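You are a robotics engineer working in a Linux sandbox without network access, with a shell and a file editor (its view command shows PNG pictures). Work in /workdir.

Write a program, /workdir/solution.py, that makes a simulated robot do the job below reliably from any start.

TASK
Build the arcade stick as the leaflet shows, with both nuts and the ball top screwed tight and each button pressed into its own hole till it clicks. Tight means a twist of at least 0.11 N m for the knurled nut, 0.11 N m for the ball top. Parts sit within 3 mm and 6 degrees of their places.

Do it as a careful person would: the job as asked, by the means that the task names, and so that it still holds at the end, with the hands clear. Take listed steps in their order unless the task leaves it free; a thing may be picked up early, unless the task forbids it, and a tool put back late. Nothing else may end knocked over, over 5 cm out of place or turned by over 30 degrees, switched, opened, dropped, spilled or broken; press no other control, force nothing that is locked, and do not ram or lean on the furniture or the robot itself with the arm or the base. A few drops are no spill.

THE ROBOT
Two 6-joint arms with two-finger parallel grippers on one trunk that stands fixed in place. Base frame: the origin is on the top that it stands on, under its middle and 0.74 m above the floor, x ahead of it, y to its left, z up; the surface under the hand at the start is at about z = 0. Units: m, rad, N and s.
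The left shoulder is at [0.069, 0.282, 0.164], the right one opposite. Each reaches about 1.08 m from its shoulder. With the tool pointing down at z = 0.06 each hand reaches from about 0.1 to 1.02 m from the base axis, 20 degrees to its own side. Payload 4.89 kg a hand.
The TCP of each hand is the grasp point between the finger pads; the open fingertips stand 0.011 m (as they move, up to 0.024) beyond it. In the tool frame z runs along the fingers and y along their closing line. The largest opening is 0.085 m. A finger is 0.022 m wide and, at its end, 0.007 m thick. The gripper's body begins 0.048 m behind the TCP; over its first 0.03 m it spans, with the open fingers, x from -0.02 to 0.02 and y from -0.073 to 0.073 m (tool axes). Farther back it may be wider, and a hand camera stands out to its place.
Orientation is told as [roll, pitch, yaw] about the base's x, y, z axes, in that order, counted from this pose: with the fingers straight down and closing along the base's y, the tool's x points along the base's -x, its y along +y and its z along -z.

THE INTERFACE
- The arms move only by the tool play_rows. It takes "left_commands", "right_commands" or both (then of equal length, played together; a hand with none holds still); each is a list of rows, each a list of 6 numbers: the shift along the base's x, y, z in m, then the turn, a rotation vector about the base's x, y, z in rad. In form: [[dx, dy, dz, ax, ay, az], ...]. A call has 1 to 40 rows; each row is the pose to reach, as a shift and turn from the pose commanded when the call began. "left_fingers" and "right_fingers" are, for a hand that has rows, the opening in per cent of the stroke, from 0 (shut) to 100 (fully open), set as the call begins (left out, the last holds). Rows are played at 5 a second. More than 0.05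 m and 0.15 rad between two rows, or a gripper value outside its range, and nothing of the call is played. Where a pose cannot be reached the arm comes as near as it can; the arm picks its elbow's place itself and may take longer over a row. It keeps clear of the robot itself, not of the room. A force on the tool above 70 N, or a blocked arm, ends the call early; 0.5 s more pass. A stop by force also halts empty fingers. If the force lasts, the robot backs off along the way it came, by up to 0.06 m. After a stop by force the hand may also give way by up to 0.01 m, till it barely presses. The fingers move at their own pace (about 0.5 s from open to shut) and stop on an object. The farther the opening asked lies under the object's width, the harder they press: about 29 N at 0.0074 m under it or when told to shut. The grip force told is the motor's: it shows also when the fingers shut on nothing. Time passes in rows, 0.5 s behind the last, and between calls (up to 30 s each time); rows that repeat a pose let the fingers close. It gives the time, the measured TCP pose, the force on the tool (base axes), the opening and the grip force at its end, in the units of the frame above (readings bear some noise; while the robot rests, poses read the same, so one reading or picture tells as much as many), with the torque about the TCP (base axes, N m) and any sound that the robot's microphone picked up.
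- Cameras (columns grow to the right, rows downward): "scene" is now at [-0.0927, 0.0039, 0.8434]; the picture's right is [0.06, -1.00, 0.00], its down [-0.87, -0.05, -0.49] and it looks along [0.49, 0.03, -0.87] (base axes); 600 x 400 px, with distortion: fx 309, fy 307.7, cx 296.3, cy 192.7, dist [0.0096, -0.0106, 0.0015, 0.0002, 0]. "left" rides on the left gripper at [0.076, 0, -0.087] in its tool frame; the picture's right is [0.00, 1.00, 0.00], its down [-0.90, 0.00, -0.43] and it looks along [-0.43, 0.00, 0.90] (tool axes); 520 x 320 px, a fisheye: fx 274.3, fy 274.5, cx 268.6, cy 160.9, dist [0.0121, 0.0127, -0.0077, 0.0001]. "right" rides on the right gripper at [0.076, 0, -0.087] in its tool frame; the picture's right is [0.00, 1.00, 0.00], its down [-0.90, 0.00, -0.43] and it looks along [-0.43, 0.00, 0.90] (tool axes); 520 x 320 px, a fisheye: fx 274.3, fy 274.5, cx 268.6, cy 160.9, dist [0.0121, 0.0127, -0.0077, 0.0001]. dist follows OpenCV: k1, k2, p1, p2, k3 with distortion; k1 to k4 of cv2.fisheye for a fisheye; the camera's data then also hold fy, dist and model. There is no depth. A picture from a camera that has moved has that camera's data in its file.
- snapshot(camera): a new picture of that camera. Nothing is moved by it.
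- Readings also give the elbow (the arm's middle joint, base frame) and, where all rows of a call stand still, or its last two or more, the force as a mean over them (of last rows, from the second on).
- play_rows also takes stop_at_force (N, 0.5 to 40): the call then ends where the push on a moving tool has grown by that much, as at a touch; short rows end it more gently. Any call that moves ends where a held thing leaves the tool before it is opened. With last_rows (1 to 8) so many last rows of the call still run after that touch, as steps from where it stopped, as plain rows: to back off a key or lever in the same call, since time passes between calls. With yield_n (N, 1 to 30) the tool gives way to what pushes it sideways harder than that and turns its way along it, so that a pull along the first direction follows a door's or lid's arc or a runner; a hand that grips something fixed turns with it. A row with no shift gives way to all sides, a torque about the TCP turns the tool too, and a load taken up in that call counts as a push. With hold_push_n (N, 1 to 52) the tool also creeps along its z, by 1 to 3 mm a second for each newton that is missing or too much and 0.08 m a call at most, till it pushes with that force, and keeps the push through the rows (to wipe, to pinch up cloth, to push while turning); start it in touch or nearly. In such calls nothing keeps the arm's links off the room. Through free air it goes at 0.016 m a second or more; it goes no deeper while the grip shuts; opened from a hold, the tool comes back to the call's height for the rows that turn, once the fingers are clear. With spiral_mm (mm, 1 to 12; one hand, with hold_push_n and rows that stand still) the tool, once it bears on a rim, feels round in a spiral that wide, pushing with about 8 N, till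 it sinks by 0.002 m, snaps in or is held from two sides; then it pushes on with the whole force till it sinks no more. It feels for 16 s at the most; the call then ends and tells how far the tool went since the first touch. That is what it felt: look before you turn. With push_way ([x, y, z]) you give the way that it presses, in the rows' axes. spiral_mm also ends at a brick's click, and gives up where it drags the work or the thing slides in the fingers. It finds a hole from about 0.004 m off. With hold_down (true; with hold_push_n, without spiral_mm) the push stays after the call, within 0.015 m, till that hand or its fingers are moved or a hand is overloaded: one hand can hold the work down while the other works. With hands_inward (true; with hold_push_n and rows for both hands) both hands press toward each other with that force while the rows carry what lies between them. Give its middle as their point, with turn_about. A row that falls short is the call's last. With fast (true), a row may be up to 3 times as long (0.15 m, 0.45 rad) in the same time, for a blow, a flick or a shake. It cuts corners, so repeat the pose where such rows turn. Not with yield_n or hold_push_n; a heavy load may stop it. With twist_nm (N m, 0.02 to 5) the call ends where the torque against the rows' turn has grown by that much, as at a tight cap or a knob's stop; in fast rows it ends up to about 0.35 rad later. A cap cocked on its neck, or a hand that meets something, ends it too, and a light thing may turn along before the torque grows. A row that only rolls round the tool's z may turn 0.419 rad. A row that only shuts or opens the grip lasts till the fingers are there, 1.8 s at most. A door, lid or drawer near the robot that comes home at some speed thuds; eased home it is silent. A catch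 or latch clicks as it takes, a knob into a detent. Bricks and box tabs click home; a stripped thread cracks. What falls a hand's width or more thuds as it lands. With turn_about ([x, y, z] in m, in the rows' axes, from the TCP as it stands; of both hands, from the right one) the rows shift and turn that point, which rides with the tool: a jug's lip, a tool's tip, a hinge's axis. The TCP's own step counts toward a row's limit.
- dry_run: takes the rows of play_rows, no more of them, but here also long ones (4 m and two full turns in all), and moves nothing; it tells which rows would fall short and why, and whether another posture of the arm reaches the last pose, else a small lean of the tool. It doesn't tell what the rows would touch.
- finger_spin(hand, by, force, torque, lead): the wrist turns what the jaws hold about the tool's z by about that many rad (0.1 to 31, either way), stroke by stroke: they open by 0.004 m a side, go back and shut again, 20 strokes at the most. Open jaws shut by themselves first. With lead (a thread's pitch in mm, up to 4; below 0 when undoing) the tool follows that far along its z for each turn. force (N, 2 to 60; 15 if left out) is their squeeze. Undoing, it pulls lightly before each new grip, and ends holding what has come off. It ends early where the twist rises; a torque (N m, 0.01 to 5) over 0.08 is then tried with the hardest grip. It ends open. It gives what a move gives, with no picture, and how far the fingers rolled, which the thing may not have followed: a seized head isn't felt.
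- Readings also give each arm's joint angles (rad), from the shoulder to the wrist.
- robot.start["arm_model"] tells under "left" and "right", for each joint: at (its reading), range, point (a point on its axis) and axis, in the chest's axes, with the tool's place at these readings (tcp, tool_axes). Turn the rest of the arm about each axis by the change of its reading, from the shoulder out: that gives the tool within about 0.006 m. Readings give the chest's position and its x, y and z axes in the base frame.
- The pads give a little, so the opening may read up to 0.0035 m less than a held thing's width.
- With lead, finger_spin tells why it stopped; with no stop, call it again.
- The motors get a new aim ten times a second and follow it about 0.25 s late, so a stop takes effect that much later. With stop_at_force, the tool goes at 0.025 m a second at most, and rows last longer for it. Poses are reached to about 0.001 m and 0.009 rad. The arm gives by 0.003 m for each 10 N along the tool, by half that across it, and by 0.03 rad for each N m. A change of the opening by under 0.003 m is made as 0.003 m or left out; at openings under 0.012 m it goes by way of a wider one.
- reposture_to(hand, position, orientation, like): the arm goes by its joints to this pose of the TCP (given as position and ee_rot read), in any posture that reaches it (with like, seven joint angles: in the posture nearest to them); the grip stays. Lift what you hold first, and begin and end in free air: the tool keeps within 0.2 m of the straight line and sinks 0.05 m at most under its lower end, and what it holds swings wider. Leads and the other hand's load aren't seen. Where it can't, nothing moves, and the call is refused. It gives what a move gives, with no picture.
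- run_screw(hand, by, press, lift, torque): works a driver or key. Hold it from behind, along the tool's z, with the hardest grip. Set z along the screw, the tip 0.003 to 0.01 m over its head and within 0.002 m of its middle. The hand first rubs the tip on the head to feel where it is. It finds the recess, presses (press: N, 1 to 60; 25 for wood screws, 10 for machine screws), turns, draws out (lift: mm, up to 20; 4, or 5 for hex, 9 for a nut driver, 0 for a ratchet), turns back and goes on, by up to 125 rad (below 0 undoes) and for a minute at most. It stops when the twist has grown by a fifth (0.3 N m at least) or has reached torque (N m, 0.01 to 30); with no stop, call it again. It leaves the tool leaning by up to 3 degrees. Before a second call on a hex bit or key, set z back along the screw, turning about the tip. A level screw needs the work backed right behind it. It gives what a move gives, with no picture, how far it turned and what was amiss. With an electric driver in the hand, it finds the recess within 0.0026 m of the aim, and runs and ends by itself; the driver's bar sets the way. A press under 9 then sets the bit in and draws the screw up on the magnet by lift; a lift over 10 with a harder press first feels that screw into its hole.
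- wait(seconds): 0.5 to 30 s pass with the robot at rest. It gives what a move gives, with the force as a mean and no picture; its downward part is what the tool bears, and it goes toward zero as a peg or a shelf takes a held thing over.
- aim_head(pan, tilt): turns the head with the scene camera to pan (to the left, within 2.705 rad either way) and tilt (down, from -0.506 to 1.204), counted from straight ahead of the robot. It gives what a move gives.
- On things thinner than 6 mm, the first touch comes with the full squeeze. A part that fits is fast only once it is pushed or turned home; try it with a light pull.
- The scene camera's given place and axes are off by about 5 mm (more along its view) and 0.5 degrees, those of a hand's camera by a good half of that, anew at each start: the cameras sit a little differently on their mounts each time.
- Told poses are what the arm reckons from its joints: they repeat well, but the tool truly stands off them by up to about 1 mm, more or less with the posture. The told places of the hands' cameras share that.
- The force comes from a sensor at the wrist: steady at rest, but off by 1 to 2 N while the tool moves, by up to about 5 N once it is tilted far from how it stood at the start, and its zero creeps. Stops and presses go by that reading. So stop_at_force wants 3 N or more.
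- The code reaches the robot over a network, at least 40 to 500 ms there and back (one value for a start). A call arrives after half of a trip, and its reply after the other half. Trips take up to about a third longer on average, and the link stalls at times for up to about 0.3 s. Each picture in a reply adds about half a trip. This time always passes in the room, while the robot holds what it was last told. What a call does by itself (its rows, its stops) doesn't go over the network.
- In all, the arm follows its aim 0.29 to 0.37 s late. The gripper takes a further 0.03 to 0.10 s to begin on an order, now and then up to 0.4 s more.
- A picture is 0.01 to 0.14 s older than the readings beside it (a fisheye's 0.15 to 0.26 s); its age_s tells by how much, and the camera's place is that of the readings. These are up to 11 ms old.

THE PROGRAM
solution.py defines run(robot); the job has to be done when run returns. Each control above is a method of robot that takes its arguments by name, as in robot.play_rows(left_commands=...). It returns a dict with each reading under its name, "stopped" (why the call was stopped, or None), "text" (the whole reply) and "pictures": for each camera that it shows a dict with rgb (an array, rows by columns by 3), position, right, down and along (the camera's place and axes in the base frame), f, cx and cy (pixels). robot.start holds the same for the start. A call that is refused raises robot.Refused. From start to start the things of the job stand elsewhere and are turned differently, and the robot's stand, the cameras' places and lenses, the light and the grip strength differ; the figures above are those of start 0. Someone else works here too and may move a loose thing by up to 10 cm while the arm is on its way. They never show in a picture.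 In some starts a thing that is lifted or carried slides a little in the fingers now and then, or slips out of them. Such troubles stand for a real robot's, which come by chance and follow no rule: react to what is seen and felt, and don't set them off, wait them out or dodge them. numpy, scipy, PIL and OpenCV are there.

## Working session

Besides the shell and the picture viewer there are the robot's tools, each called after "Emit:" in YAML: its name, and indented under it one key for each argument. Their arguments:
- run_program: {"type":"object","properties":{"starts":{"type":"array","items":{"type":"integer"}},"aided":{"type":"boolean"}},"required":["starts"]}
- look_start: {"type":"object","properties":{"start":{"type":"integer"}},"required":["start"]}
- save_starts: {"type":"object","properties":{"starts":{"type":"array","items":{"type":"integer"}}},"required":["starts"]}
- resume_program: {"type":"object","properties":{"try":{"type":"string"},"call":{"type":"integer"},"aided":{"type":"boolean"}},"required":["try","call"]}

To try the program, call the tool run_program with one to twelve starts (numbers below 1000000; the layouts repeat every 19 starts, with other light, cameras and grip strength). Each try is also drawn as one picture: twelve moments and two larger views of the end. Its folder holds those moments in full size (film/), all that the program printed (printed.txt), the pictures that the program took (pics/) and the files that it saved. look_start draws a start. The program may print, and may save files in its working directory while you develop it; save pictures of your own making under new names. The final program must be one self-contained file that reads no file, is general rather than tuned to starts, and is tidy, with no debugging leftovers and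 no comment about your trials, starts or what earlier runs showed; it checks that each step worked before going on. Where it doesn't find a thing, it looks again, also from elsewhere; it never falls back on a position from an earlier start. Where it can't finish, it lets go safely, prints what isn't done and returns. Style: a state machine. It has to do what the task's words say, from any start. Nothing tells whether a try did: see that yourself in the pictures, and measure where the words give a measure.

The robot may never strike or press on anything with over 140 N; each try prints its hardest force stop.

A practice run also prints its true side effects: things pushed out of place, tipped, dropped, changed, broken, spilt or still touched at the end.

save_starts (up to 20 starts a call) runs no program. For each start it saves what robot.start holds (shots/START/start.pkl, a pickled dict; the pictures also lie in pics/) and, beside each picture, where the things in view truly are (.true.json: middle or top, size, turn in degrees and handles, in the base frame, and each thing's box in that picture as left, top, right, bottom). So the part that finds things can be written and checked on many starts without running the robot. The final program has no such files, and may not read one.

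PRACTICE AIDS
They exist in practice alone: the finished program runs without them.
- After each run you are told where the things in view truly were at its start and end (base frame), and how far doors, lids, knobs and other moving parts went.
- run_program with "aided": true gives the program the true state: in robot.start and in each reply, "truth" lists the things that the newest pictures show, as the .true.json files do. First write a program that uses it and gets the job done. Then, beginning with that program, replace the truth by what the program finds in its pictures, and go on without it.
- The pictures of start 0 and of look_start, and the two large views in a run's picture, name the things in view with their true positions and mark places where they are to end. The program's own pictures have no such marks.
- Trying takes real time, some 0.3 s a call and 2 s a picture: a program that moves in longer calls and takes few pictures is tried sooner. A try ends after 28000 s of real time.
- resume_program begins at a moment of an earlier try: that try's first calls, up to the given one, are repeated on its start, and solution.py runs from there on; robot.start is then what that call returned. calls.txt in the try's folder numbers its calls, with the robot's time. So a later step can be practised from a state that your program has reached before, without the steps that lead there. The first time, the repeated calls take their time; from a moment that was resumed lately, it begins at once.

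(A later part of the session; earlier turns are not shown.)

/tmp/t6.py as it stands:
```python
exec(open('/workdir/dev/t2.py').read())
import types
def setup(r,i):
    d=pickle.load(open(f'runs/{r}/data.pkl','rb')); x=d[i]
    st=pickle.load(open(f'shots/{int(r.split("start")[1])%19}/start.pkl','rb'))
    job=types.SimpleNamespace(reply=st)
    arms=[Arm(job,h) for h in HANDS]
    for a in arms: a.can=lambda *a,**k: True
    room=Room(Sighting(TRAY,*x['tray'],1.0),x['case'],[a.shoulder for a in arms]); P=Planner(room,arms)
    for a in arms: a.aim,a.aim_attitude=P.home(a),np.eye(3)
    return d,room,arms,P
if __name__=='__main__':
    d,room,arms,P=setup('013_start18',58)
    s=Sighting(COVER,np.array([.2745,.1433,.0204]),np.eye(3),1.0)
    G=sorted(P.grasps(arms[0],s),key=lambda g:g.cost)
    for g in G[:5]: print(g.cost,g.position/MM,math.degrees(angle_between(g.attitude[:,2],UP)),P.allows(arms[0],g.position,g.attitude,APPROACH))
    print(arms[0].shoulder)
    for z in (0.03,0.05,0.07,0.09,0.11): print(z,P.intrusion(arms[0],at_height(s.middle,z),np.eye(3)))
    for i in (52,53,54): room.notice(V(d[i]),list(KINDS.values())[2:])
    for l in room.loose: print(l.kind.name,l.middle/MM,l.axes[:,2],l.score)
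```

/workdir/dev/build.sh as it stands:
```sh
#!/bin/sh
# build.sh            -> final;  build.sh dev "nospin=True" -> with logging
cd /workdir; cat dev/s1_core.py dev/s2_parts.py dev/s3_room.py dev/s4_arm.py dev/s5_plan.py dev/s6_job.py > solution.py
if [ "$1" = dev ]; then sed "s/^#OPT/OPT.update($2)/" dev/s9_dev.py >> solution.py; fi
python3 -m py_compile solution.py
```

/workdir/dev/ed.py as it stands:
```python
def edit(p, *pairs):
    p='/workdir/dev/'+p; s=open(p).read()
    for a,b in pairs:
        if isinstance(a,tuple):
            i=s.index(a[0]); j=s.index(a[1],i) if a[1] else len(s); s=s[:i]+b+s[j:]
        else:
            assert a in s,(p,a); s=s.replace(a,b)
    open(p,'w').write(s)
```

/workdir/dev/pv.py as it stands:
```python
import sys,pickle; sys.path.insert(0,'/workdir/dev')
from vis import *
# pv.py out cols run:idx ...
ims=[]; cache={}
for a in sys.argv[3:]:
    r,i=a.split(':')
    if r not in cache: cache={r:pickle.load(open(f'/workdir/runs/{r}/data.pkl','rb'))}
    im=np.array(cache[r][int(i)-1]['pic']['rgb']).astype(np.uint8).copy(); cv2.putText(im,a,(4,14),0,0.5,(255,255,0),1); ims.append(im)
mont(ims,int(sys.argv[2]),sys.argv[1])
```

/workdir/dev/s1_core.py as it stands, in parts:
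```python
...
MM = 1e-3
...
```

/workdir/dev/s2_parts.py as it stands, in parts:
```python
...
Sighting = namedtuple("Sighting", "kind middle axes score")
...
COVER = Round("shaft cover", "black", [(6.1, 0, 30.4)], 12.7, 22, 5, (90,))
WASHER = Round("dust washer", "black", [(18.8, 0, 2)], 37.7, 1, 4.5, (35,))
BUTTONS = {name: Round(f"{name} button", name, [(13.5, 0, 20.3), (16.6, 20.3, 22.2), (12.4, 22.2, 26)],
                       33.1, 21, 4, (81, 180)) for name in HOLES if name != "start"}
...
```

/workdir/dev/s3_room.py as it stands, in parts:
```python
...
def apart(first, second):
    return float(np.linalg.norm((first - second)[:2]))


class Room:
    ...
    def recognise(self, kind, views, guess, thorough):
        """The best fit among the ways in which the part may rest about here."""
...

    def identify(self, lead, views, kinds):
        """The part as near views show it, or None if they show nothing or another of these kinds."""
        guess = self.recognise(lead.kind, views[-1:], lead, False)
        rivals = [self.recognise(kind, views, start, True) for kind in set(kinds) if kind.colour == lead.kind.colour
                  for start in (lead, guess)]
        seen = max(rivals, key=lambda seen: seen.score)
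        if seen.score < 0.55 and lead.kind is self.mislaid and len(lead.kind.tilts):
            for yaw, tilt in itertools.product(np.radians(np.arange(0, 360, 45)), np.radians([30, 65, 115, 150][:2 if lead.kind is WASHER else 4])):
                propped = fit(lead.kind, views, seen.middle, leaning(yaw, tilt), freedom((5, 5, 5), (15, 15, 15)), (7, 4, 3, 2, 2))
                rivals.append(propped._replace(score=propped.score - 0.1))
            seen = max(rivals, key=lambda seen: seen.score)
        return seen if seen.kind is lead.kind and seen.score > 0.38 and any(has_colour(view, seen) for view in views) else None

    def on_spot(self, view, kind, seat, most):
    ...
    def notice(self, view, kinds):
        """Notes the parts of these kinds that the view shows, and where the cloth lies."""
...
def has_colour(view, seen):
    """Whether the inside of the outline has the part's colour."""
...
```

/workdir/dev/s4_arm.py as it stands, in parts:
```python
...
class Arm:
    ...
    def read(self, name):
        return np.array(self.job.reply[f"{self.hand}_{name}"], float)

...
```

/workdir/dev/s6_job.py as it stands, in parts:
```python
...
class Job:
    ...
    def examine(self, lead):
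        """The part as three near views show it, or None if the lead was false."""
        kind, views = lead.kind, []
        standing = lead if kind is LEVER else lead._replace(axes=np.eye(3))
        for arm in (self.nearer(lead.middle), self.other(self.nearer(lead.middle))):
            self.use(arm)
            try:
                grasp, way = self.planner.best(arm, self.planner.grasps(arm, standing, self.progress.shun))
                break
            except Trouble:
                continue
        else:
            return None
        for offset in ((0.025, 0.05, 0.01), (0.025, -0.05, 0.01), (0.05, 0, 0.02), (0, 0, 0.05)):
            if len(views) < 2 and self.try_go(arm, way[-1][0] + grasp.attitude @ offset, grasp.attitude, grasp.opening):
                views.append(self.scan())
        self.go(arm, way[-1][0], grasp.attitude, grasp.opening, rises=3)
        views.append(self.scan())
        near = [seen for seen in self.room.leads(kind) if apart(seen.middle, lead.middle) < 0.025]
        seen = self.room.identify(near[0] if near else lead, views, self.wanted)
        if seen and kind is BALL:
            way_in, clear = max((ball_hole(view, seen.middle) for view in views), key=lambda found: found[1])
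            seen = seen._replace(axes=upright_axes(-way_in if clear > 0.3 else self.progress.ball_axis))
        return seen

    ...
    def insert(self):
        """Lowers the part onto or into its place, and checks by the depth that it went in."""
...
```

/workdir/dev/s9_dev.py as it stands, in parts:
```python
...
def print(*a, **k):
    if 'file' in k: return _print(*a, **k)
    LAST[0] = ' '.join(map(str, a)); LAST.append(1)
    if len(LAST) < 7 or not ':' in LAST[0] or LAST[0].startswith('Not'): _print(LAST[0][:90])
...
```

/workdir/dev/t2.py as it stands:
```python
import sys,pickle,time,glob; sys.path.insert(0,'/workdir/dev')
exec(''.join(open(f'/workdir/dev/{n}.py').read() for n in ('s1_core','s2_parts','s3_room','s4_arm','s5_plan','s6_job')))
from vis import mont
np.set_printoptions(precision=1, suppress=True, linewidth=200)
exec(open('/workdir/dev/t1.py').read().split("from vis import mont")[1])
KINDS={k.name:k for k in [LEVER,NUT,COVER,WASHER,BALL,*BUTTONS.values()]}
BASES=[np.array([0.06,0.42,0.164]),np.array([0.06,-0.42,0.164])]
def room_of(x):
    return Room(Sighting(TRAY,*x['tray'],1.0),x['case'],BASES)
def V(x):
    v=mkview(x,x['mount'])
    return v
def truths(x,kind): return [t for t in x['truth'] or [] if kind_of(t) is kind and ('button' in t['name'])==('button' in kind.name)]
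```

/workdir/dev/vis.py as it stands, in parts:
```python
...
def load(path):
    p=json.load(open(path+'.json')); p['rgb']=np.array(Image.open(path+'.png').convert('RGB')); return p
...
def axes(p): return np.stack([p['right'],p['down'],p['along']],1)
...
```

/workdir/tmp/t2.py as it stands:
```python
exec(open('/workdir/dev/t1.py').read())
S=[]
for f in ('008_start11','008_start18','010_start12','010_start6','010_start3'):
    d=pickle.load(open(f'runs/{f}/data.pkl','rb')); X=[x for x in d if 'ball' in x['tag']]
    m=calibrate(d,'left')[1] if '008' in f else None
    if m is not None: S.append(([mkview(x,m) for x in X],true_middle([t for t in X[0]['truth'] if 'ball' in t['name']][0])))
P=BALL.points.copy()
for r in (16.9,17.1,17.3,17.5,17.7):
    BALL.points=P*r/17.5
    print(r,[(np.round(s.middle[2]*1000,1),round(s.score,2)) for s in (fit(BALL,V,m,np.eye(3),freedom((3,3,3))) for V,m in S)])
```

```bash
cd /workdir && sed -n 30,48p runs/023_start3818/log.txt | cut -c1-200; python3 - <<'EOF'
import pickle
d=pickle.load(open('/workdir/runs/023_start3818/data.pkl','rb'))
for i in list(range(35,46))+[71,72,73,74]: print(i+1,d[i]['tag'],(d[i]['pos']*1000).round(), d[i]['att'][:,2].round(2))
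EOF
python3 dev/pv.py /tmp/a.png 3 023_start3818:38 023_start3818:39 023_start3818:40 023_start3818:73 023_start3818:74 023_start3818:75
```

```text
    [] rolled 19.199 z 84.5 w 24.5 F [-0.9  0.2 -0.6]
    ['stopped: the twist at the wrist rose to the torque asked for'] rolled 18.099 z 81.5 w 24.5 F [-0.7 -0.4 -0.6]
171 t579 p37 c0 verify judge knurled nut [349.  -36.1  62.1] ax [  0   0 100] s0.82 off [0.  0.2 0.5] turned 37
182 p40 refuted shaft cover [204.  248.6  20.4] ax [  0   0 100] s0.77
198 p45 refuted shaft cover [411.5 201.5  20.4] ax [  0   0 100] s0.50
282 t752 p72 c0 search TROUBLE  the shaft cover is nowhere to be seen
291 t765 p74 c4 find shaft cover [206.5 247.5  20.4] ax [  0   0 100] s0.59
297 t780 p74 c0 pick w 13.3 tilt 17 held [  1.7  -0.  -25.9]
    row 12 (left hand): touch z 45.6 w 13.3 F [-0.5  0.5  0.3]
304 t798 p75 c3 set_down at [292.6 135.5  20.3] tilt 17
314 t810 p78 c7 find shaft cover [292.4 135.1  20.4] ax [  0   0 100] s0.67
320 t826 p78 c2 pick w 13.3 tilt 0 held [ -0.5   0.  -26.8]
323 t829 p79 c0 carry w 13.3 dx 0.1 shaft cover [ -0.4  -0.  -26.8] ax [  0   0 100] s0.62
    row 13 (left hand): touch z 127.9 w 13.3 F [-0.6  0.7 -0.1]
    the left: [-0.0003, 0.0012, -0.0305]; row 5 (left hand): sank/held z 97.5 w 13.3 F [-1.3 -0.1  0.6]
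327 t842 p79 c0 insert z 97.5
332 t848 p80 c0 verify judge shaft cover [308.3 -39.8  72.3] ax [  0   0 100] s0.75 off [-0.4  0.2  1.6] turned 0
342 t860 p83 c5 find dust washer [329.4 199.4  18. ] ax [  0   0 100] s0.52
348 t874 p83 c0 pick w 38.5 tilt 0 held [ -0.7  -0.  -18.6]
36 carry [350. -39. 109.] [-0. -0.  1.]
37 verify [ 290. -102.  150.] [ 0. -0.  1.]
38 find [283. 273.  92.] [ 0.47 -0.17  0.87]
39 find [249. 179.  92.] [ 0.47 -0.17  0.87]
40 find [241. 235.  96.] [ 0.47 -0.17  0.87]
41 search [443.  39. 200.] [0.2  0.   0.98]
42 search [443. 240. 200.] [0.1  0.   0.99]
43 find [396. 253. 117.] [0. 0. 1.]
44 find [459. 177. 116.] [-0.  0.  1.]
45 find [408. 199. 107.] [-0.  0.  1.]
46 search [303. 260. 200.] [ 0.34 -0.    0.94]
72 search [ 344. -250.  200.] [-0.   -0.29  0.96]
73 find [243. 262. 145.] [0.27 0.1  0.96]
74 find [229. 257.  98.] [0.28 0.1  0.96]
75 set_down [312. 124. 100.] [ 0.25 -0.15  0.96]
```

View /tmp/a.png

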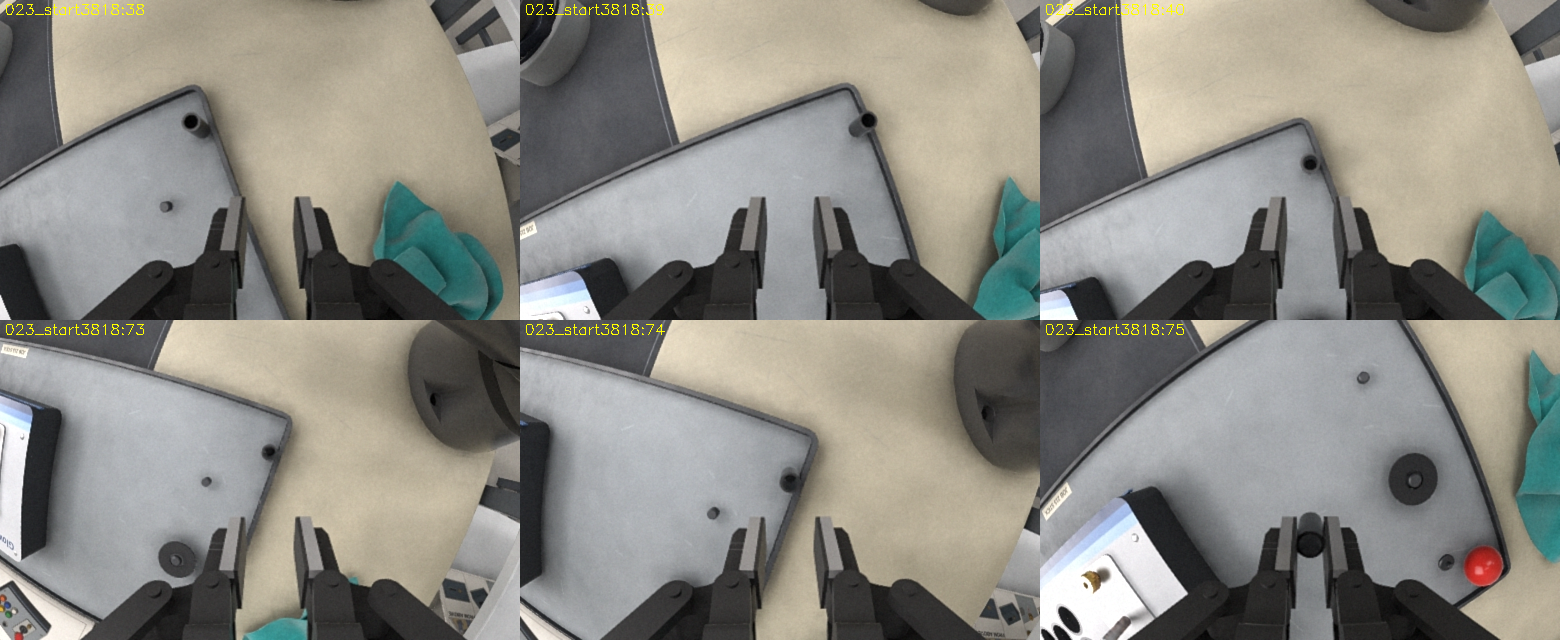

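```bash
cd /workdir && cat > /tmp/t8.py <<'EOF'
__name__='x'
exec(open('/tmp/t6.py').read())
d,room,arms,P=setup('023_start3818',39)
views=[V(d[i]) for i in (37,38,39)]
lead=Sighting(COVER,np.array([.204,.2486,.0204]),np.eye(3),.77)
K=[COVER,WASHER,BUTTONS['start']]
print(room.identify(lead,views,K))
for v in views:
    r=room.recognise(COVER,[v],lead,False); print('single',r.middle/MM,r.score,has_colour(v,r))
guess=room.recognise(COVER,views[-1:],lead,False)
for k in K:
  for st in (lead,guess):
    s=room.recognise(k,views,st,True); print(k.name,s.middle/MM,s.axes[:,2],s.score,[has_colour(v,s) for v in views])
room.loose=[lead]
for v in views:
    room.notice(v,K); print([(l.kind.name,l.middle/MM,round(l.score,2)) for l in room.loose if apart(l.middle,lead.middle)<.03])
EOF
python3 /tmp/t8.py
```

```text
None
single [207.8 247.8  20.4] 0.5570642335430015 True
single [204.9 247.7  20.4] 0.664447743910987 True
single [203.3 250.   20.4] 0.29685530713880276 True
shaft cover [206.6 247.3  20.4] [0. 0. 1.] 0.36336467722772414 [np.True_, np.True_, np.True_]
shaft cover [206.6 247.3  20.4] [0. 0. 1.] 0.3599737096059558 [np.True_, np.True_, np.True_]
dust washer [197.3 243.   16.8] [ 0.5 -0.3  0.8] 0.12869372852928887 [np.False_, np.False_, np.False_]
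dust washer [196.3 248.1  16.8] [-0.1  0.6  0.8] 0.13729979874405704 [np.True_, np.True_, np.True_]
start button [198.9 245.3  17.7] [-0.   1.   0.1] 0.2557995008923484 [np.False_, np.False_, np.False_]
start button [201.4 245.2  17.7] [0.  1.  0.1] 0.26648239336167734 [np.False_, np.False_, np.False_]
[('shaft cover', array([204. , 248.6,  20.4]), np.float64(0.67))]
[('shaft cover', array([204.9, 247.7,  20.4]), np.float64(0.66))]
[('shaft cover', array([204.9, 247.7,  20.4]), np.float64(0.47))]
```

```bash
cd /workdir && python3 - <<'EOF'
import sys; sys.path.insert(0,'dev')
from ed import edit
edit('s3_room.py',
 ('def identify(self, lead, views, kinds):','def identify(self, lead, views, kinds, least):'),
 ('''        return seen if seen.kind is lead.kind and seen.score > 0.38 and any(has_colour(view, seen) for view in views) else None
''','''        fair = seen.kind is lead.kind and seen.score > least and any(has_colour(view, seen) for view in views)
        return seen if fair else None
'''))
edit('s6_job.py',
 ('''        seen = self.room.identify(near[0] if near else lead, views, self.wanted)
''','''        least = 0.38 if self.progress.troubles < 4 else 0.3
        seen = self.room.identify(near[0] if near else lead, views, self.wanted, least)
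'''))
EOF
dev/build.sh dev "nospin=True,rdrop=[1,2,3,5,6,8,9,12],seed=3"
```

```text
(no output)
```

Emit:
run_program:
  starts: [0,4,8,11,13,15]

```text
start 0: the program ran to its end; ended at 1759 s after 1134 calls; force stops 0; side effects: none; picture: runs/024_start0/film.png
truly, at the start (base frame, m): arcade stick case middle [0.363, 0.0, 0.034], turned -91.0 degrees; lever unit middle [0.43, 0.214, 0.041], turned 72.0 degrees; shaft cover middle [0.285, 0.328, 0.02], turned -167.0 degrees; dust washer middle [0.376, 0.3, 0.018], turned -91.0 degrees; knurled nut middle [0.25, 0.185, 0.012], turned -116.0 degrees; knurled nut middle [0.25, 0.257, 0.012], turned -145.0 degrees; ball top middle [0.435, 0.313, 0.021], turned -19.0 degrees; small start button middle [0.489, 0.035, 0.019], turned -68.0 degrees; green arcade button middle [0.464, -0.312, 0.019], turned 59.0 degrees; yellow arcade button middle [0.36, -0.185, 0.019], turned -91.0 degrees; red arcade button middle [0.249, -0.235, 0.019], turned 115.0 degrees; white arcade button middle [0.241, -0.301, 0.019], turned 163.0 degrees; blue arcade button middle [0.285, -0.184, 0.019], turned -91.0 degrees; orange arcade button middle [0.39, -0.31, 0.019], turned 143.0 degrees; arcade stick leaflet middle [0.625, 0.0, 0.133], turned -90.0 degrees; microfibre cloth middle [0.453, 0.472, 0.019], its own corners [[0.443, 0.539, 0.001], [0.343, 0.473, 0.01], [0.379, 0.451, 0.049], [0.596, 0.472, 0.001]], 28% lying open
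truly, at the end (base frame, m): arcade stick case middle [0.363, 0.0, 0.034], turned -91.0 degrees; lever unit middle [0.356, 0.063, 0.059], turned 89.0 degrees; shaft cover middle [0.356, 0.063, 0.071], turned 100.0 degrees; dust washer middle [0.356, 0.063, 0.057], turned -100.0 degrees; knurled nut middle [0.396, 0.062, 0.067], turned -75.0 degrees; knurled nut middle [0.316, 0.063, 0.067], turned -135.0 degrees; ball top middle [0.356, 0.063, 0.11], turned 112.0 degrees; small start button middle [0.421, 0.004, 0.047], turned 63.0 degrees; green arcade button middle [0.371, -0.022, 0.047], turned -37.0 degrees; yellow arcade button middle [0.382, -0.059, 0.047], turned -69.0 degrees; red arcade button middle [0.378, -0.096, 0.047], turned 142.0 degrees; white arcade button middle [0.333, -0.022, 0.062], turned -123.0 degrees; blue arcade button middle [0.343, -0.059, 0.047], turned -81.0 degrees; orange arcade button middle [0.339, -0.096, 0.047], turned 173.0 degrees; microfibre cloth middle [0.453, 0.472, 0.019], its own corners [[0.443, 0.539, 0.001], [0.343, 0.473, 0.01], [0.379, 0.451, 0.049], [0.596, 0.472, 0.001]], 28% lying open; grey job tray middle [0.363, 0.0, 0.011], turned -91.0 degrees
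rdrop: TEST DROP at [314.9  63.1 109.6]
missing: the knurled nut is not in its place
rdrop: TEST DROP at [395.1  61.9 129.7]
rdrop: TEST DROP at [319.3 195.1 127.7]
missing: the shaft cover is not in its place
Not done: white button

start 4: the program ran to its end; ended at 2214 s after 1202 calls; force stops 0; side effects: none; picture: runs/024_start4/film.png
truly, at the start (base frame, m): arcade stick case middle [0.362, -0.098, 0.034], turned -177.0 degrees; lever unit middle [0.42, 0.1, 0.041], turned -90.0 degrees; shaft cover middle [0.255, 0.194, 0.02], turned 167.0 degrees; dust washer middle [0.38, 0.2, 0.018], turned -90.0 degrees; knurled nut middle [0.279, 0.086, 0.012], turned -55.0 degrees; knurled nut middle [0.233, 0.126, 0.012], turned 57.0 degrees; ball top middle [0.367, 0.337, 0.017], turned 5.0 degrees; small start button middle [0.473, -0.271, 0.019], turned 141.0 degrees; green arcade button middle [0.474, -0.333, 0.019], turned -16.0 degrees; yellow arcade button middle [0.419, -0.269, 0.019], turned 9.0 degrees; red arcade button middle [0.253, -0.347, 0.019], turned 24.0 degrees; white arcade button middle [0.315, -0.531, 0.014], turned -54.0 degrees; blue arcade button middle [0.269, -0.287, 0.019], turned 23.0 degrees; orange arcade button middle [0.473, -0.401, 0.019], turned -154.0 degrees; arcade stick leaflet middle [0.625, -0.1, 0.133], turned -90.0 degrees; microfibre cloth middle [0.453, 0.372, 0.019], its own corners [[0.443, 0.439, 0.001], [0.343, 0.375, 0.011], [0.379, 0.353, 0.048], [0.596, 0.372, 0.001]], 28% lying open
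truly, at the end (base frame, m): arcade stick case middle [0.362, -0.097, 0.034], turned -177.0 degrees; lever unit middle [0.424, -0.085, 0.059], turned -177.0 degrees; shaft cover middle [0.424, -0.085, 0.071], turned 88.0 degrees; dust washer middle [0.424, -0.084, 0.057], turned -157.0 degrees; knurled nut middle [0.426, -0.126, 0.067], turned -86.0 degrees; knurled nut middle [0.421, -0.046, 0.067], turned -19.0 degrees; ball top middle [0.424, -0.085, 0.11], turned -132.0 degrees; small start button middle [0.37, -0.155, 0.047], turned -139.0 degrees; green arcade button middle [0.341, -0.107, 0.047], turned 11.0 degrees; yellow arcade button middle [0.305, -0.121, 0.047], turned 28.0 degrees; red arcade button middle [0.267, -0.119, 0.047], turned -91.0 degrees; white arcade button middle [0.339, -0.068, 0.047], turned 86.0 degrees; blue arcade button middle [0.302, -0.082, 0.047], turned 54.0 degrees; orange arcade button middle [0.265, -0.08, 0.047], turned -98.0 degrees; microfibre cloth middle [0.453, 0.372, 0.018], its own corners [[0.443, 0.439, 0.001], [0.342, 0.376, 0.013], [0.379, 0.354, 0.041], [0.596, 0.372, 0.001]], 28% lying open; grey job tray middle [0.37, -0.1, 0.011], turned -90.0 degrees
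pick: the fingers closed to 0.0 mm on the knurled nut
rdrop: TEST DROP at [329.2  94.1  86.2]
rdrop: TEST DROP at [288.1  24.  150. ]
rdrop: TEST DROP at [356.1  40.7 120. ]
rdrop: TEST DROP at [405.1 -86.5 212.2]
The arcade stick is built.

start 8: the program ran to its end; ended at 2769 s after 1363 calls; force stops 0; side effects: none; picture: runs/024_start8/film.png
truly, at the start (base frame, m): arcade stick case middle [0.32, -0.05, 0.034], turned -90.0 degrees; lever unit middle [0.323, 0.167, 0.041], turned 0.0 degrees; shaft cover middle [0.16, 0.297, 0.015], turned -144.0 degrees; dust washer middle [0.33, 0.25, 0.018], turned -90.0 degrees; knurled nut middle [0.25, 0.135, 0.012], turned -90.0 degrees; knurled nut middle [0.267, 0.292, 0.012], turned 180.0 degrees; ball top middle [0.44, 0.274, 0.021], turned -27.0 degrees; small start button middle [0.412, -0.27, 0.019], turned 100.0 degrees; green arcade button middle [0.413, -0.32, 0.019], turned -84.0 degrees; yellow arcade button middle [0.412, -0.216, 0.019], turned 173.0 degrees; red arcade button middle [0.245, -0.299, 0.019], turned -90.0 degrees; white arcade button middle [0.245, -0.363, 0.019], turned -90.0 degrees; blue arcade button middle [0.214, -0.24, 0.019], turned 160.0 degrees; orange arcade button middle [0.343, -0.332, 0.019], turned -72.0 degrees; arcade stick leaflet middle [0.575, -0.05, 0.133], turned -90.0 degrees; microfibre cloth middle [0.403, 0.422, 0.019], its own corners [[0.393, 0.489, 0.001], [0.293, 0.423, 0.01], [0.329, 0.401, 0.049], [0.546, 0.422, 0.001]], 28% lying open
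truly, at the end (base frame, m): arcade stick case middle [0.32, -0.05, 0.034], turned -90.0 degrees; lever unit middle [0.312, 0.012, 0.059], turned 90.0 degrees; shaft cover middle [0.312, 0.011, 0.071], turned -130.0 degrees; dust washer middle [0.311, 0.011, 0.057], turned -88.0 degrees; knurled nut middle [0.272, 0.012, 0.067], turned -52.0 degrees; knurled nut middle [0.352, 0.012, 0.062], turned -180.0 degrees; ball top middle [0.312, 0.012, 0.11], turned 10.0 degrees; small start button middle [0.378, -0.046, 0.047], turned 126.0 degrees; green arcade button middle [0.328, -0.072, 0.047], turned 171.0 degrees; yellow arcade button middle [0.34, -0.109, 0.047], turned -114.0 degrees; red arcade button middle [0.336, -0.146, 0.047], turned 72.0 degrees; white arcade button middle [0.289, -0.072, 0.047], turned 62.0 degrees; blue arcade button middle [0.301, -0.109, 0.047], turned -178.0 degrees; orange arcade button middle [0.297, -0.146, 0.047], turned -33.0 degrees; microfibre cloth middle [0.403, 0.422, 0.019], its own corners [[0.393, 0.489, 0.001], [0.293, 0.423, 0.01], [0.329, 0.401, 0.049], [0.546, 0.422, 0.001]], 28% lying open; grey job tray middle [0.32, -0.05, 0.011], turned -90.0 degrees
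rdrop: TEST DROP at [268.9 186.5  94. ]
rdrop: TEST DROP at [309.9 107.3  96.1]
missing: the knurled nut is not in its place
pick: what was taken for the knurled nut is stuck
rdrop: TEST DROP at [292.3  72.8 134.2]
The arcade stick is built.

start 11: the program ran to its end; ended at 2121 s after 1369 calls; force stops 0; side effects: none; picture: runs/024_start11/film.png
truly, at the start (base frame, m): arcade stick case middle [0.37, 0.0, 0.034], turned -90.0 degrees; lever unit middle [0.42, 0.2, 0.041], turned -90.0 degrees; shaft cover middle [0.306, 0.249, 0.02], turned -24.0 degrees; dust washer middle [0.38, 0.3, 0.018], turned -90.0 degrees; knurled nut middle [0.345, 0.226, 0.012], turned -64.0 degrees; knurled nut middle [0.195, 0.314, 0.008], turned -104.0 degrees; ball top middle [0.477, 0.342, 0.022], turned 150.0 degrees; small start button middle [0.494, -0.051, 0.019], turned -24.0 degrees; green arcade button middle [0.459, -0.294, 0.019], turned -25.0 degrees; yellow arcade button middle [0.382, -0.169, 0.019], turned 163.0 degrees; red arcade button middle [0.149, -0.232, 0.014], turned -120.0 degrees; white arcade button middle [0.336, -0.33, 0.019], turned 115.0 degrees; blue arcade button middle [0.295, -0.185, 0.019], turned -90.0 degrees; orange arcade button middle [0.37, -0.249, 0.019], turned -90.0 degrees; arcade stick leaflet middle [0.625, 0.0, 0.133], turned -90.0 degrees; microfibre cloth middle [0.453, 0.472, 0.019], its own corners [[0.443, 0.539, 0.001], [0.343, 0.473, 0.01], [0.379, 0.451, 0.049], [0.596, 0.472, 0.001]], 28% lying open
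truly, at the end (base frame, m): arcade stick case middle [0.37, 0.0, 0.034], turned -90.0 degrees; lever unit middle [0.361, 0.062, 0.059], turned -90.0 degrees; shaft cover middle [0.361, 0.062, 0.071], turned 12.0 degrees; dust washer middle [0.361, 0.063, 0.057], turned -100.0 degrees; knurled nut middle [0.402, 0.062, 0.067], turned 145.0 degrees; knurled nut middle [0.322, 0.062, 0.067], turned -44.0 degrees; ball top middle [0.361, 0.062, 0.11], turned -92.0 degrees; small start button middle [0.447, -0.203, 0.019], turned 84.0 degrees; green arcade button middle [0.378, -0.022, 0.047], turned -80.0 degrees; yellow arcade button middle [0.39, -0.059, 0.047], turned 133.0 degrees; red arcade button middle [0.386, -0.096, 0.047], turned -84.0 degrees; white arcade button middle [0.336, -0.33, 0.019], turned 115.0 degrees; blue arcade button middle [0.295, -0.185, 0.019], turned -90.0 degrees; orange arcade button middle [0.37, -0.249, 0.019], turned -90.0 degrees; microfibre cloth middle [0.453, 0.472, 0.019], its own corners [[0.443, 0.539, 0.001], [0.343, 0.473, 0.01], [0.379, 0.451, 0.049], [0.596, 0.472, 0.001]], 28% lying open; grey job tray middle [0.37, 0.0, 0.011], turned -90.0 degrees
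rdrop: TEST DROP at [331.4 127.4  98.8]
missing: the knurled nut is not in its place
rdrop: TEST DROP at [379.6 206.4  82.7]
missing: the knurled nut is not in its place
rdrop: TEST DROP at [352.2  93.3 148.4]
Not done: start button, orange button, blue button, white button

start 13: the program ran to its end; ended at 1473 s after 898 calls; force stops 0; side effects: none; picture: runs/024_start13/film.png
truly, at the start (base frame, m): arcade stick case middle [0.375, -0.022, 0.034], turned 8.0 degrees; lever unit middle [0.42, 0.15, 0.041], turned -90.0 degrees; shaft cover middle [0.208, 0.318, 0.015], turned 50.0 degrees; dust washer middle [0.38, 0.25, 0.018], turned -90.0 degrees; knurled nut middle [0.144, 0.155, 0.007], turned -52.0 degrees; knurled nut middle [0.311, 0.248, 0.012], turned 76.0 degrees; ball top middle [0.487, 0.336, 0.017], turned -3.0 degrees; small start button middle [0.448, -0.265, 0.019], turned -90.0 degrees; green arcade button middle [0.348, -0.331, 0.019], turned -143.0 degrees; yellow arcade button middle [0.348, -0.235, 0.019], turned -120.0 degrees; red arcade button middle [0.251, -0.298, 0.019], turned -136.0 degrees; white arcade button middle [0.188, -0.374, 0.014], turned 98.0 degrees; blue arcade button middle [0.24, -0.237, 0.019], turned 89.0 degrees; orange arcade button middle [0.422, -0.362, 0.019], turned -65.0 degrees; arcade stick leaflet middle [0.625, -0.05, 0.133], turned -90.0 degrees; microfibre cloth middle [0.453, 0.422, 0.019], its own corners [[0.443, 0.489, 0.001], [0.343, 0.423, 0.01], [0.379, 0.402, 0.049], [0.596, 0.422, 0.001]], 28% lying open
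truly, at the end (base frame, m): arcade stick case middle [0.375, -0.022, 0.034], turned 8.0 degrees; lever unit middle [0.314, -0.039, 0.059], turned -172.0 degrees; shaft cover middle [0.314, -0.039, 0.071], turned 137.0 degrees; dust washer middle [0.315, -0.039, 0.057], turned -162.0 degrees; knurled nut middle [0.309, 0.001, 0.067], turned -44.0 degrees; knurled nut middle [0.321, -0.078, 0.067], turned 18.0 degrees; ball top middle [0.526, -0.038, 0.033], turned 171.0 degrees; small start button middle [0.448, -0.265, 0.019], turned -90.0 degrees; green arcade button middle [0.348, -0.331, 0.019], turned -143.0 degrees; yellow arcade button middle [0.348, -0.235, 0.019], turned -120.0 degrees; red arcade button middle [0.251, -0.298, 0.019], turned -136.0 degrees; white arcade button middle [0.188, -0.374, 0.014], turned 98.0 degrees; blue arcade button middle [0.24, -0.237, 0.019], turned 89.0 degrees; orange arcade button middle [0.422, -0.362, 0.019], turned -65.0 degrees; microfibre cloth middle [0.453, 0.422, 0.019], its own corners [[0.443, 0.489, 0.001], [0.343, 0.423, 0.01], [0.379, 0.402, 0.049], [0.596, 0.422, 0.001]], 28% lying open; grey job tray middle [0.37, -0.05, 0.011], turned -90.0 degrees
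rdrop: TEST DROP at [311.2 246.6 150. ]
rdrop: TEST DROP at [307.5  15.3 106.1]
missing: the knurled nut is not in its place
rdrop: TEST DROP at [302.1 106.6 104.5]
rdrop: TEST DROP at [356.6 -39.9 212.9]
Not done: ball top, red button, yellow button, green button, start button, orange button,

start 15: the program ran to its end; ended at 2544 s after 1625 calls; force stops 0; side effects: ck cloth was pushed out of place; picture: runs/024_start15/film.png
truly, at the start (base frame, m): arcade stick case middle [0.37, -0.05, 0.034], turned -90.0 degrees; lever unit middle [0.438, 0.14, 0.041], turned 89.0 degrees; shaft cover middle [0.146, 0.236, 0.015], turned -99.0 degrees; dust washer middle [0.38, 0.25, 0.018], turned -90.0 degrees; knurled nut middle [0.3, 0.135, 0.012], turned -90.0 degrees; knurled nut middle [0.245, 0.297, 0.012], turned 50.0 degrees; ball top middle [0.5, 0.233, 0.022], turned -27.0 degrees; small start button middle [0.448, -0.265, 0.019], turned -90.0 degrees; green arcade button middle [0.496, -0.35, 0.019], turned -169.0 degrees; yellow arcade button middle [0.415, -0.22, 0.019], turned -98.0 degrees; red arcade button middle [0.189, -0.328, 0.014], turned 147.0 degrees; white arcade button middle [0.248, -0.379, 0.019], turned -7.0 degrees; blue arcade button middle [0.262, -0.248, 0.019], turned 35.0 degrees; orange arcade button middle [0.332, -0.298, 0.019], turned -114.0 degrees; arcade stick leaflet middle [0.625, -0.05, 0.133], turned -90.0 degrees; microfibre cloth middle [0.453, 0.422, 0.019], its own corners [[0.443, 0.489, 0.001], [0.343, 0.423, 0.01], [0.379, 0.401, 0.049], [0.596, 0.422, 0.001]], 28% lying open
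truly, at the end (base frame, m): arcade stick case middle [0.371, -0.051, 0.034], turned -90.0 degrees; lever unit middle [0.363, 0.012, 0.059], turned 90.0 degrees; shaft cover middle [0.363, 0.012, 0.071], turned -136.0 degrees; dust washer middle [0.364, 0.012, 0.057], turned -92.0 degrees; knurled nut middle [0.403, 0.011, 0.067], turned -141.0 degrees; knurled nut middle [0.322, 0.012, 0.067], turned 151.0 degrees; ball top middle [0.363, 0.012, 0.11], turned -85.0 degrees; small start button middle [0.429, -0.047, 0.047], turned 91.0 degrees; green arcade button middle [0.379, -0.073, 0.047], turned 89.0 degrees; yellow arcade button middle [0.391, -0.11, 0.047], turned -23.0 degrees; red arcade button middle [0.387, -0.147, 0.047], turned 83.0 degrees; white arcade button middle [0.34, -0.073, 0.047], turned 24.0 degrees; blue arcade button middle [0.352, -0.11, 0.047], turned 55.0 degrees; orange arcade button middle [0.348, -0.147, 0.047], turned -89.0 degrees; microfibre cloth middle [0.418, 0.385, 0.017], its own corners [[0.385, 0.454, 0.003], [0.307, 0.364, 0.012], [0.349, 0.34, 0.03], [0.557, 0.431, 0.001]], 31% lying open; grey job tray middle [0.37, -0.05, 0.011], turned -90.0 degrees
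pick: the fingers closed to 0.0 mm on the lever unit
rdrop: TEST DROP at [310.8  74.   96. ]
missing: the knurled nut is not in its place
rdrop: TEST DROP at [401.2  12.4 150. ]
missing: the knurled nut is not in its place
The arcade stick is built.
```

```bash
cd /workdir; for s in 0 11; do echo "== $s"; tac runs/024_start$s/log.txt | sed '/TEST DROP/q' | tac | cut -c1-170 | head -36; done
```

```text
== 0
1074 t1666 p192 c0 carry TROUBLE  TEST DROP at [332.  -21.4 113. ]
1077 t1670 p193 c0 verify judge
1077 t1670 p193 c0 judge reach_button
1081 t1676 p193 c0 press TROUBLE  the right arm stopped short (None)
1082 t1679 p193 c0 recover TROUBLE  the right arm stopped short
1085 t1682 p194 c0 verify judge
1085 t1682 p194 c0 judge reach_button
1089 t1688 p194 c0 press TROUBLE  the right arm stopped short (None)
1090 t1691 p194 c0 recover TROUBLE  the right arm stopped short
1093 t1694 p195 c0 verify judge
1093 t1694 p195 c0 judge reach_button
1097 t1701 p195 c0 press TROUBLE  the right arm stopped short (None)
1098 t1703 p195 c0 recover TROUBLE  the right arm stopped short
1101 t1706 p196 c0 verify judge
1101 t1706 p196 c0 judge reach_button
1105 t1713 p196 c0 press TROUBLE  the right arm stopped short (None)
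1106 t1716 p196 c0 recover TROUBLE  the right arm stopped short
1111 t1722 p197 c0 verify judge
1111 t1722 p197 c0 judge reach_button
1115 t1729 p197 c0 press TROUBLE  the right arm stopped short (None)
1116 t1732 p197 c0 recover TROUBLE  the right arm stopped short
1119 t1735 p198 c0 verify judge
1119 t1735 p198 c0 judge reach_button
1123 t1741 p198 c0 press TROUBLE  the right arm stopped short (None)
1124 t1744 p198 c0 recover TROUBLE  the right arm stopped short
1127 t1746 p199 c0 verify judge
1127 t1746 p199 c0 judge reach_button
1131 t1753 p199 c0 press TROUBLE  the right arm stopped short (None)
1134 t1759 p199 c0 finish 
== 11
841 t1272 p158 c0 carry TROUBLE  TEST DROP at [ 448.  -285.5   96. ]
854 t1285 p162 c4 find start button [ 442.7 -239.5   18.2] ax [   0    0 -100] s0.65
860 t1297 p162 c1 pick w 27.1 tilt 0 held [ -0.1  -0.  -12.4]
867 t1311 p163 c2 set_down at [ 419.6 -299.8   23.3] tilt 17
877 t1320 p166 c4 find start button [ 421.1 -294.5   18.2] ax [   0    0 -100] s0.68
883 t1333 p166 c1 pick w 26.7 tilt 0 held [ -0.3   0.  -12.5]
    row 11 (right hand): touch z 30.6 w 26.7 F [-0.2  0.4  1.1]
890 t1346 p167 c1 set_down at [ 447.9 -285.9   18.1] tilt 0
900 t1354 p170 c4 find start button [ 447.9 -285.8   18.2] ax [   0    0 -100] s0.75
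906 t1367 p170 c1 pick w 26.7 tilt 0 held [ -0.2   0.  -12.1]
913 t1381 p171 c2 set_down at [ 276.3 -293.9   18.1] tilt 0
923 t1390 p174 c5 find start button [ 276.  -293.4   18.2] ax [   0    0 -100] s0.75
929 t1403 p174 c1 pick w 26.7 tilt 0 held [  0.    0.  -12.3]
936 t1417 p175 c1 set_down at [ 419.6 -300.3   18.3] tilt 0
946 t1426 p178 c4 find start button [ 419.3 -299.9   18.2] ax [   0    0 -100] s0.66
952 t1438 p178 c1 pick w 26.7 tilt 0 held [ -0.3   0.  -13. ]
959 t1452 p179 c2 set_down at [ 466.1 -228.4   23.1] tilt 17
969 t1462 p182 c5 find start button [ 468.  -222.4   18.2] ax [   0    0 -100] s0.71
975 t1475 p182 c1 pick w 27.1 tilt 0 held [ -0.2  -0.  -13. ]
982 t1488 p183 c1 set_down at [ 452.2 -256.3   22.9] tilt 17
992 t1497 p186 c4 find start button [ 452.1 -256.    18.2] ax [   0    0 -100] s0.77
998 t1510 p186 c1 pick w 27.1 tilt 0 held [ -0.3   0.  -12.8]
    row 12 (right hand): touch z 30.8 w 27.1 F [-0.4  0.   1. ]
1005 t1522 p187 c1 set_down at [ 452.2 -256.5   18. ] tilt 0
1015 t1532 p190 c4 find start button [ 452.4 -256.4   18.2] ax [   0    0 -100] s0.69
1021 t1544 p190 c1 pick w 27.1 tilt 0 held [ -0.3  -0.  -12.7]
    row 12 (right hand): touch z 31.0 w 27.1 F [-0.2  0.7  2. ]
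1028 t1559 p191 c2 set_down at [ 288.1 -263.9   18.3] tilt 0
1038 t1569 p194 c5 find start button [ 287.9 -263.5   18.2] ax [   0    0 -100] s0.72
1044 t1582 p194 c1 pick w 27.1 tilt 0 held [ -0.8   0.  -12.5]
    row 12 (right hand): touch z 30.8 w 27.1 F [-0.6 -0.1  2.4]
1051 t1595 p195 c2 set_down at [ 288.1 -265.7   18.3] tilt 0
1061 t1604 p198 c4 find start button [ 288.5 -265.3   18.2] ax [   0    0 -100] s0.68
1067 t1616 p198 c1 pick w 27.1 tilt 0 held [ -0.2   0.  -12.3]
    row 12 (right hand): touch z 30.2 w 27.1 F [-0.5  0.4  1.3]
1074 t1629 p199 c1 set_down TROUBLE  the start button will not stand
```

```bash
cd /workdir && for s in 13; do echo "== $s"; tac runs/024_start$s/log.txt | sed '/TEST DROP/q' | tac | cut -c1-170 | head -20; done; echo == 15; grep -n "TROUBLE" runs/024_start15/log.txt | cut -c1-150
```

```text
== 13
546 t963 p107 c0 carry TROUBLE  TEST DROP at [356.6 -39.9 212.9]
561 t992 p111 c0 verify missing
561 t992 p111 c0 missing TROUBLE  the ball top is not in its place
573 p114 refuted ball top [ 252.1 -299.7   20.4] ax [  0   0 100] s0.52
674 t1153 p146 c0 search TROUBLE  the ball top is nowhere to be seen
684 p149 refuted ball top [ 249.2 -300.    20.4] ax [  0   0 100] s0.63
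785 t1312 p181 c0 search TROUBLE  the ball top is nowhere to be seen
795 p184 refuted ball top [ 253.3 -300.    20.4] ax [  0   0 100] s0.65
896 t1467 p216 c0 search TROUBLE  the ball top is nowhere to be seen
898 t1473 p216 c0 finish 
== 15
6:76 t113 p21 c0 pick TROUBLE  the fingers closed to 0.0 mm on the lever unit
18:145 t212 p34 c0 carry TROUBLE  TEST DROP at [310.8  74.   96. ]
20:160 t236 p38 c0 missing TROUBLE  the knurled nut is not in its place
34:251 t379 p56 c0 carry TROUBLE  TEST DROP at [401.2  12.4 150. ]
36:266 t404 p60 c0 missing TROUBLE  the knurled nut is not in its place
49:352 t547 p77 c0 pick TROUBLE  the fingers closed to 0.0 mm on the shaft cover
58:417 t643 p90 c0 carry TROUBLE  TEST DROP at [361.2  13.1 159.3]
60:432 t667 p94 c0 missing TROUBLE  the shaft cover is not in its place
64:469 t730 p103 c0 pick TROUBLE  something is in the left hand's way
67:488 t766 p106 c0 pick TROUBLE  what was taken for the shaft cover is stuck
70:515 t814 p113 c0 pick TROUBLE  something is in the left hand's way
73:529 t840 p116 c0 pick TROUBLE  something is in the left hand's way
76:543 t864 p119 c0 pick TROUBLE  something is in the left hand's way
120:846 t1380 p176 c0 carry TROUBLE  TEST DROP at [384.8 -29.  243.4]
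122:861 t1405 p180 c0 missing TROUBLE  the ball top is not in its place
151:1071 t1741 p218 c0 carry TROUBLE  TEST DROP at [ 392.9 -212.2  106.7]
153:1086 t1766 p222 c0 missing TROUBLE  the red button is not in its place
176:1210 t1942 p240 c0 carry TROUBLE  TEST DROP at [ 481.7 -316.7   97.8]
194:1320 t2108 p257 c0 carry TROUBLE  TEST DROP at [429.  -47.8 114.2]
197:1330 t2121 p258 c0 press TROUBLE  the start button is not in its hole
201:1361 t2167 p265 c0 pick TROUBLE  something is in the right hand's way
240:1565 t2457 p295 c0 carry TROUBLE  TEST DROP at [ 368.5 -184.3  104.4]
242:1580 t2482 p299 c0 missing TROUBLE  the white button is not in its place
```

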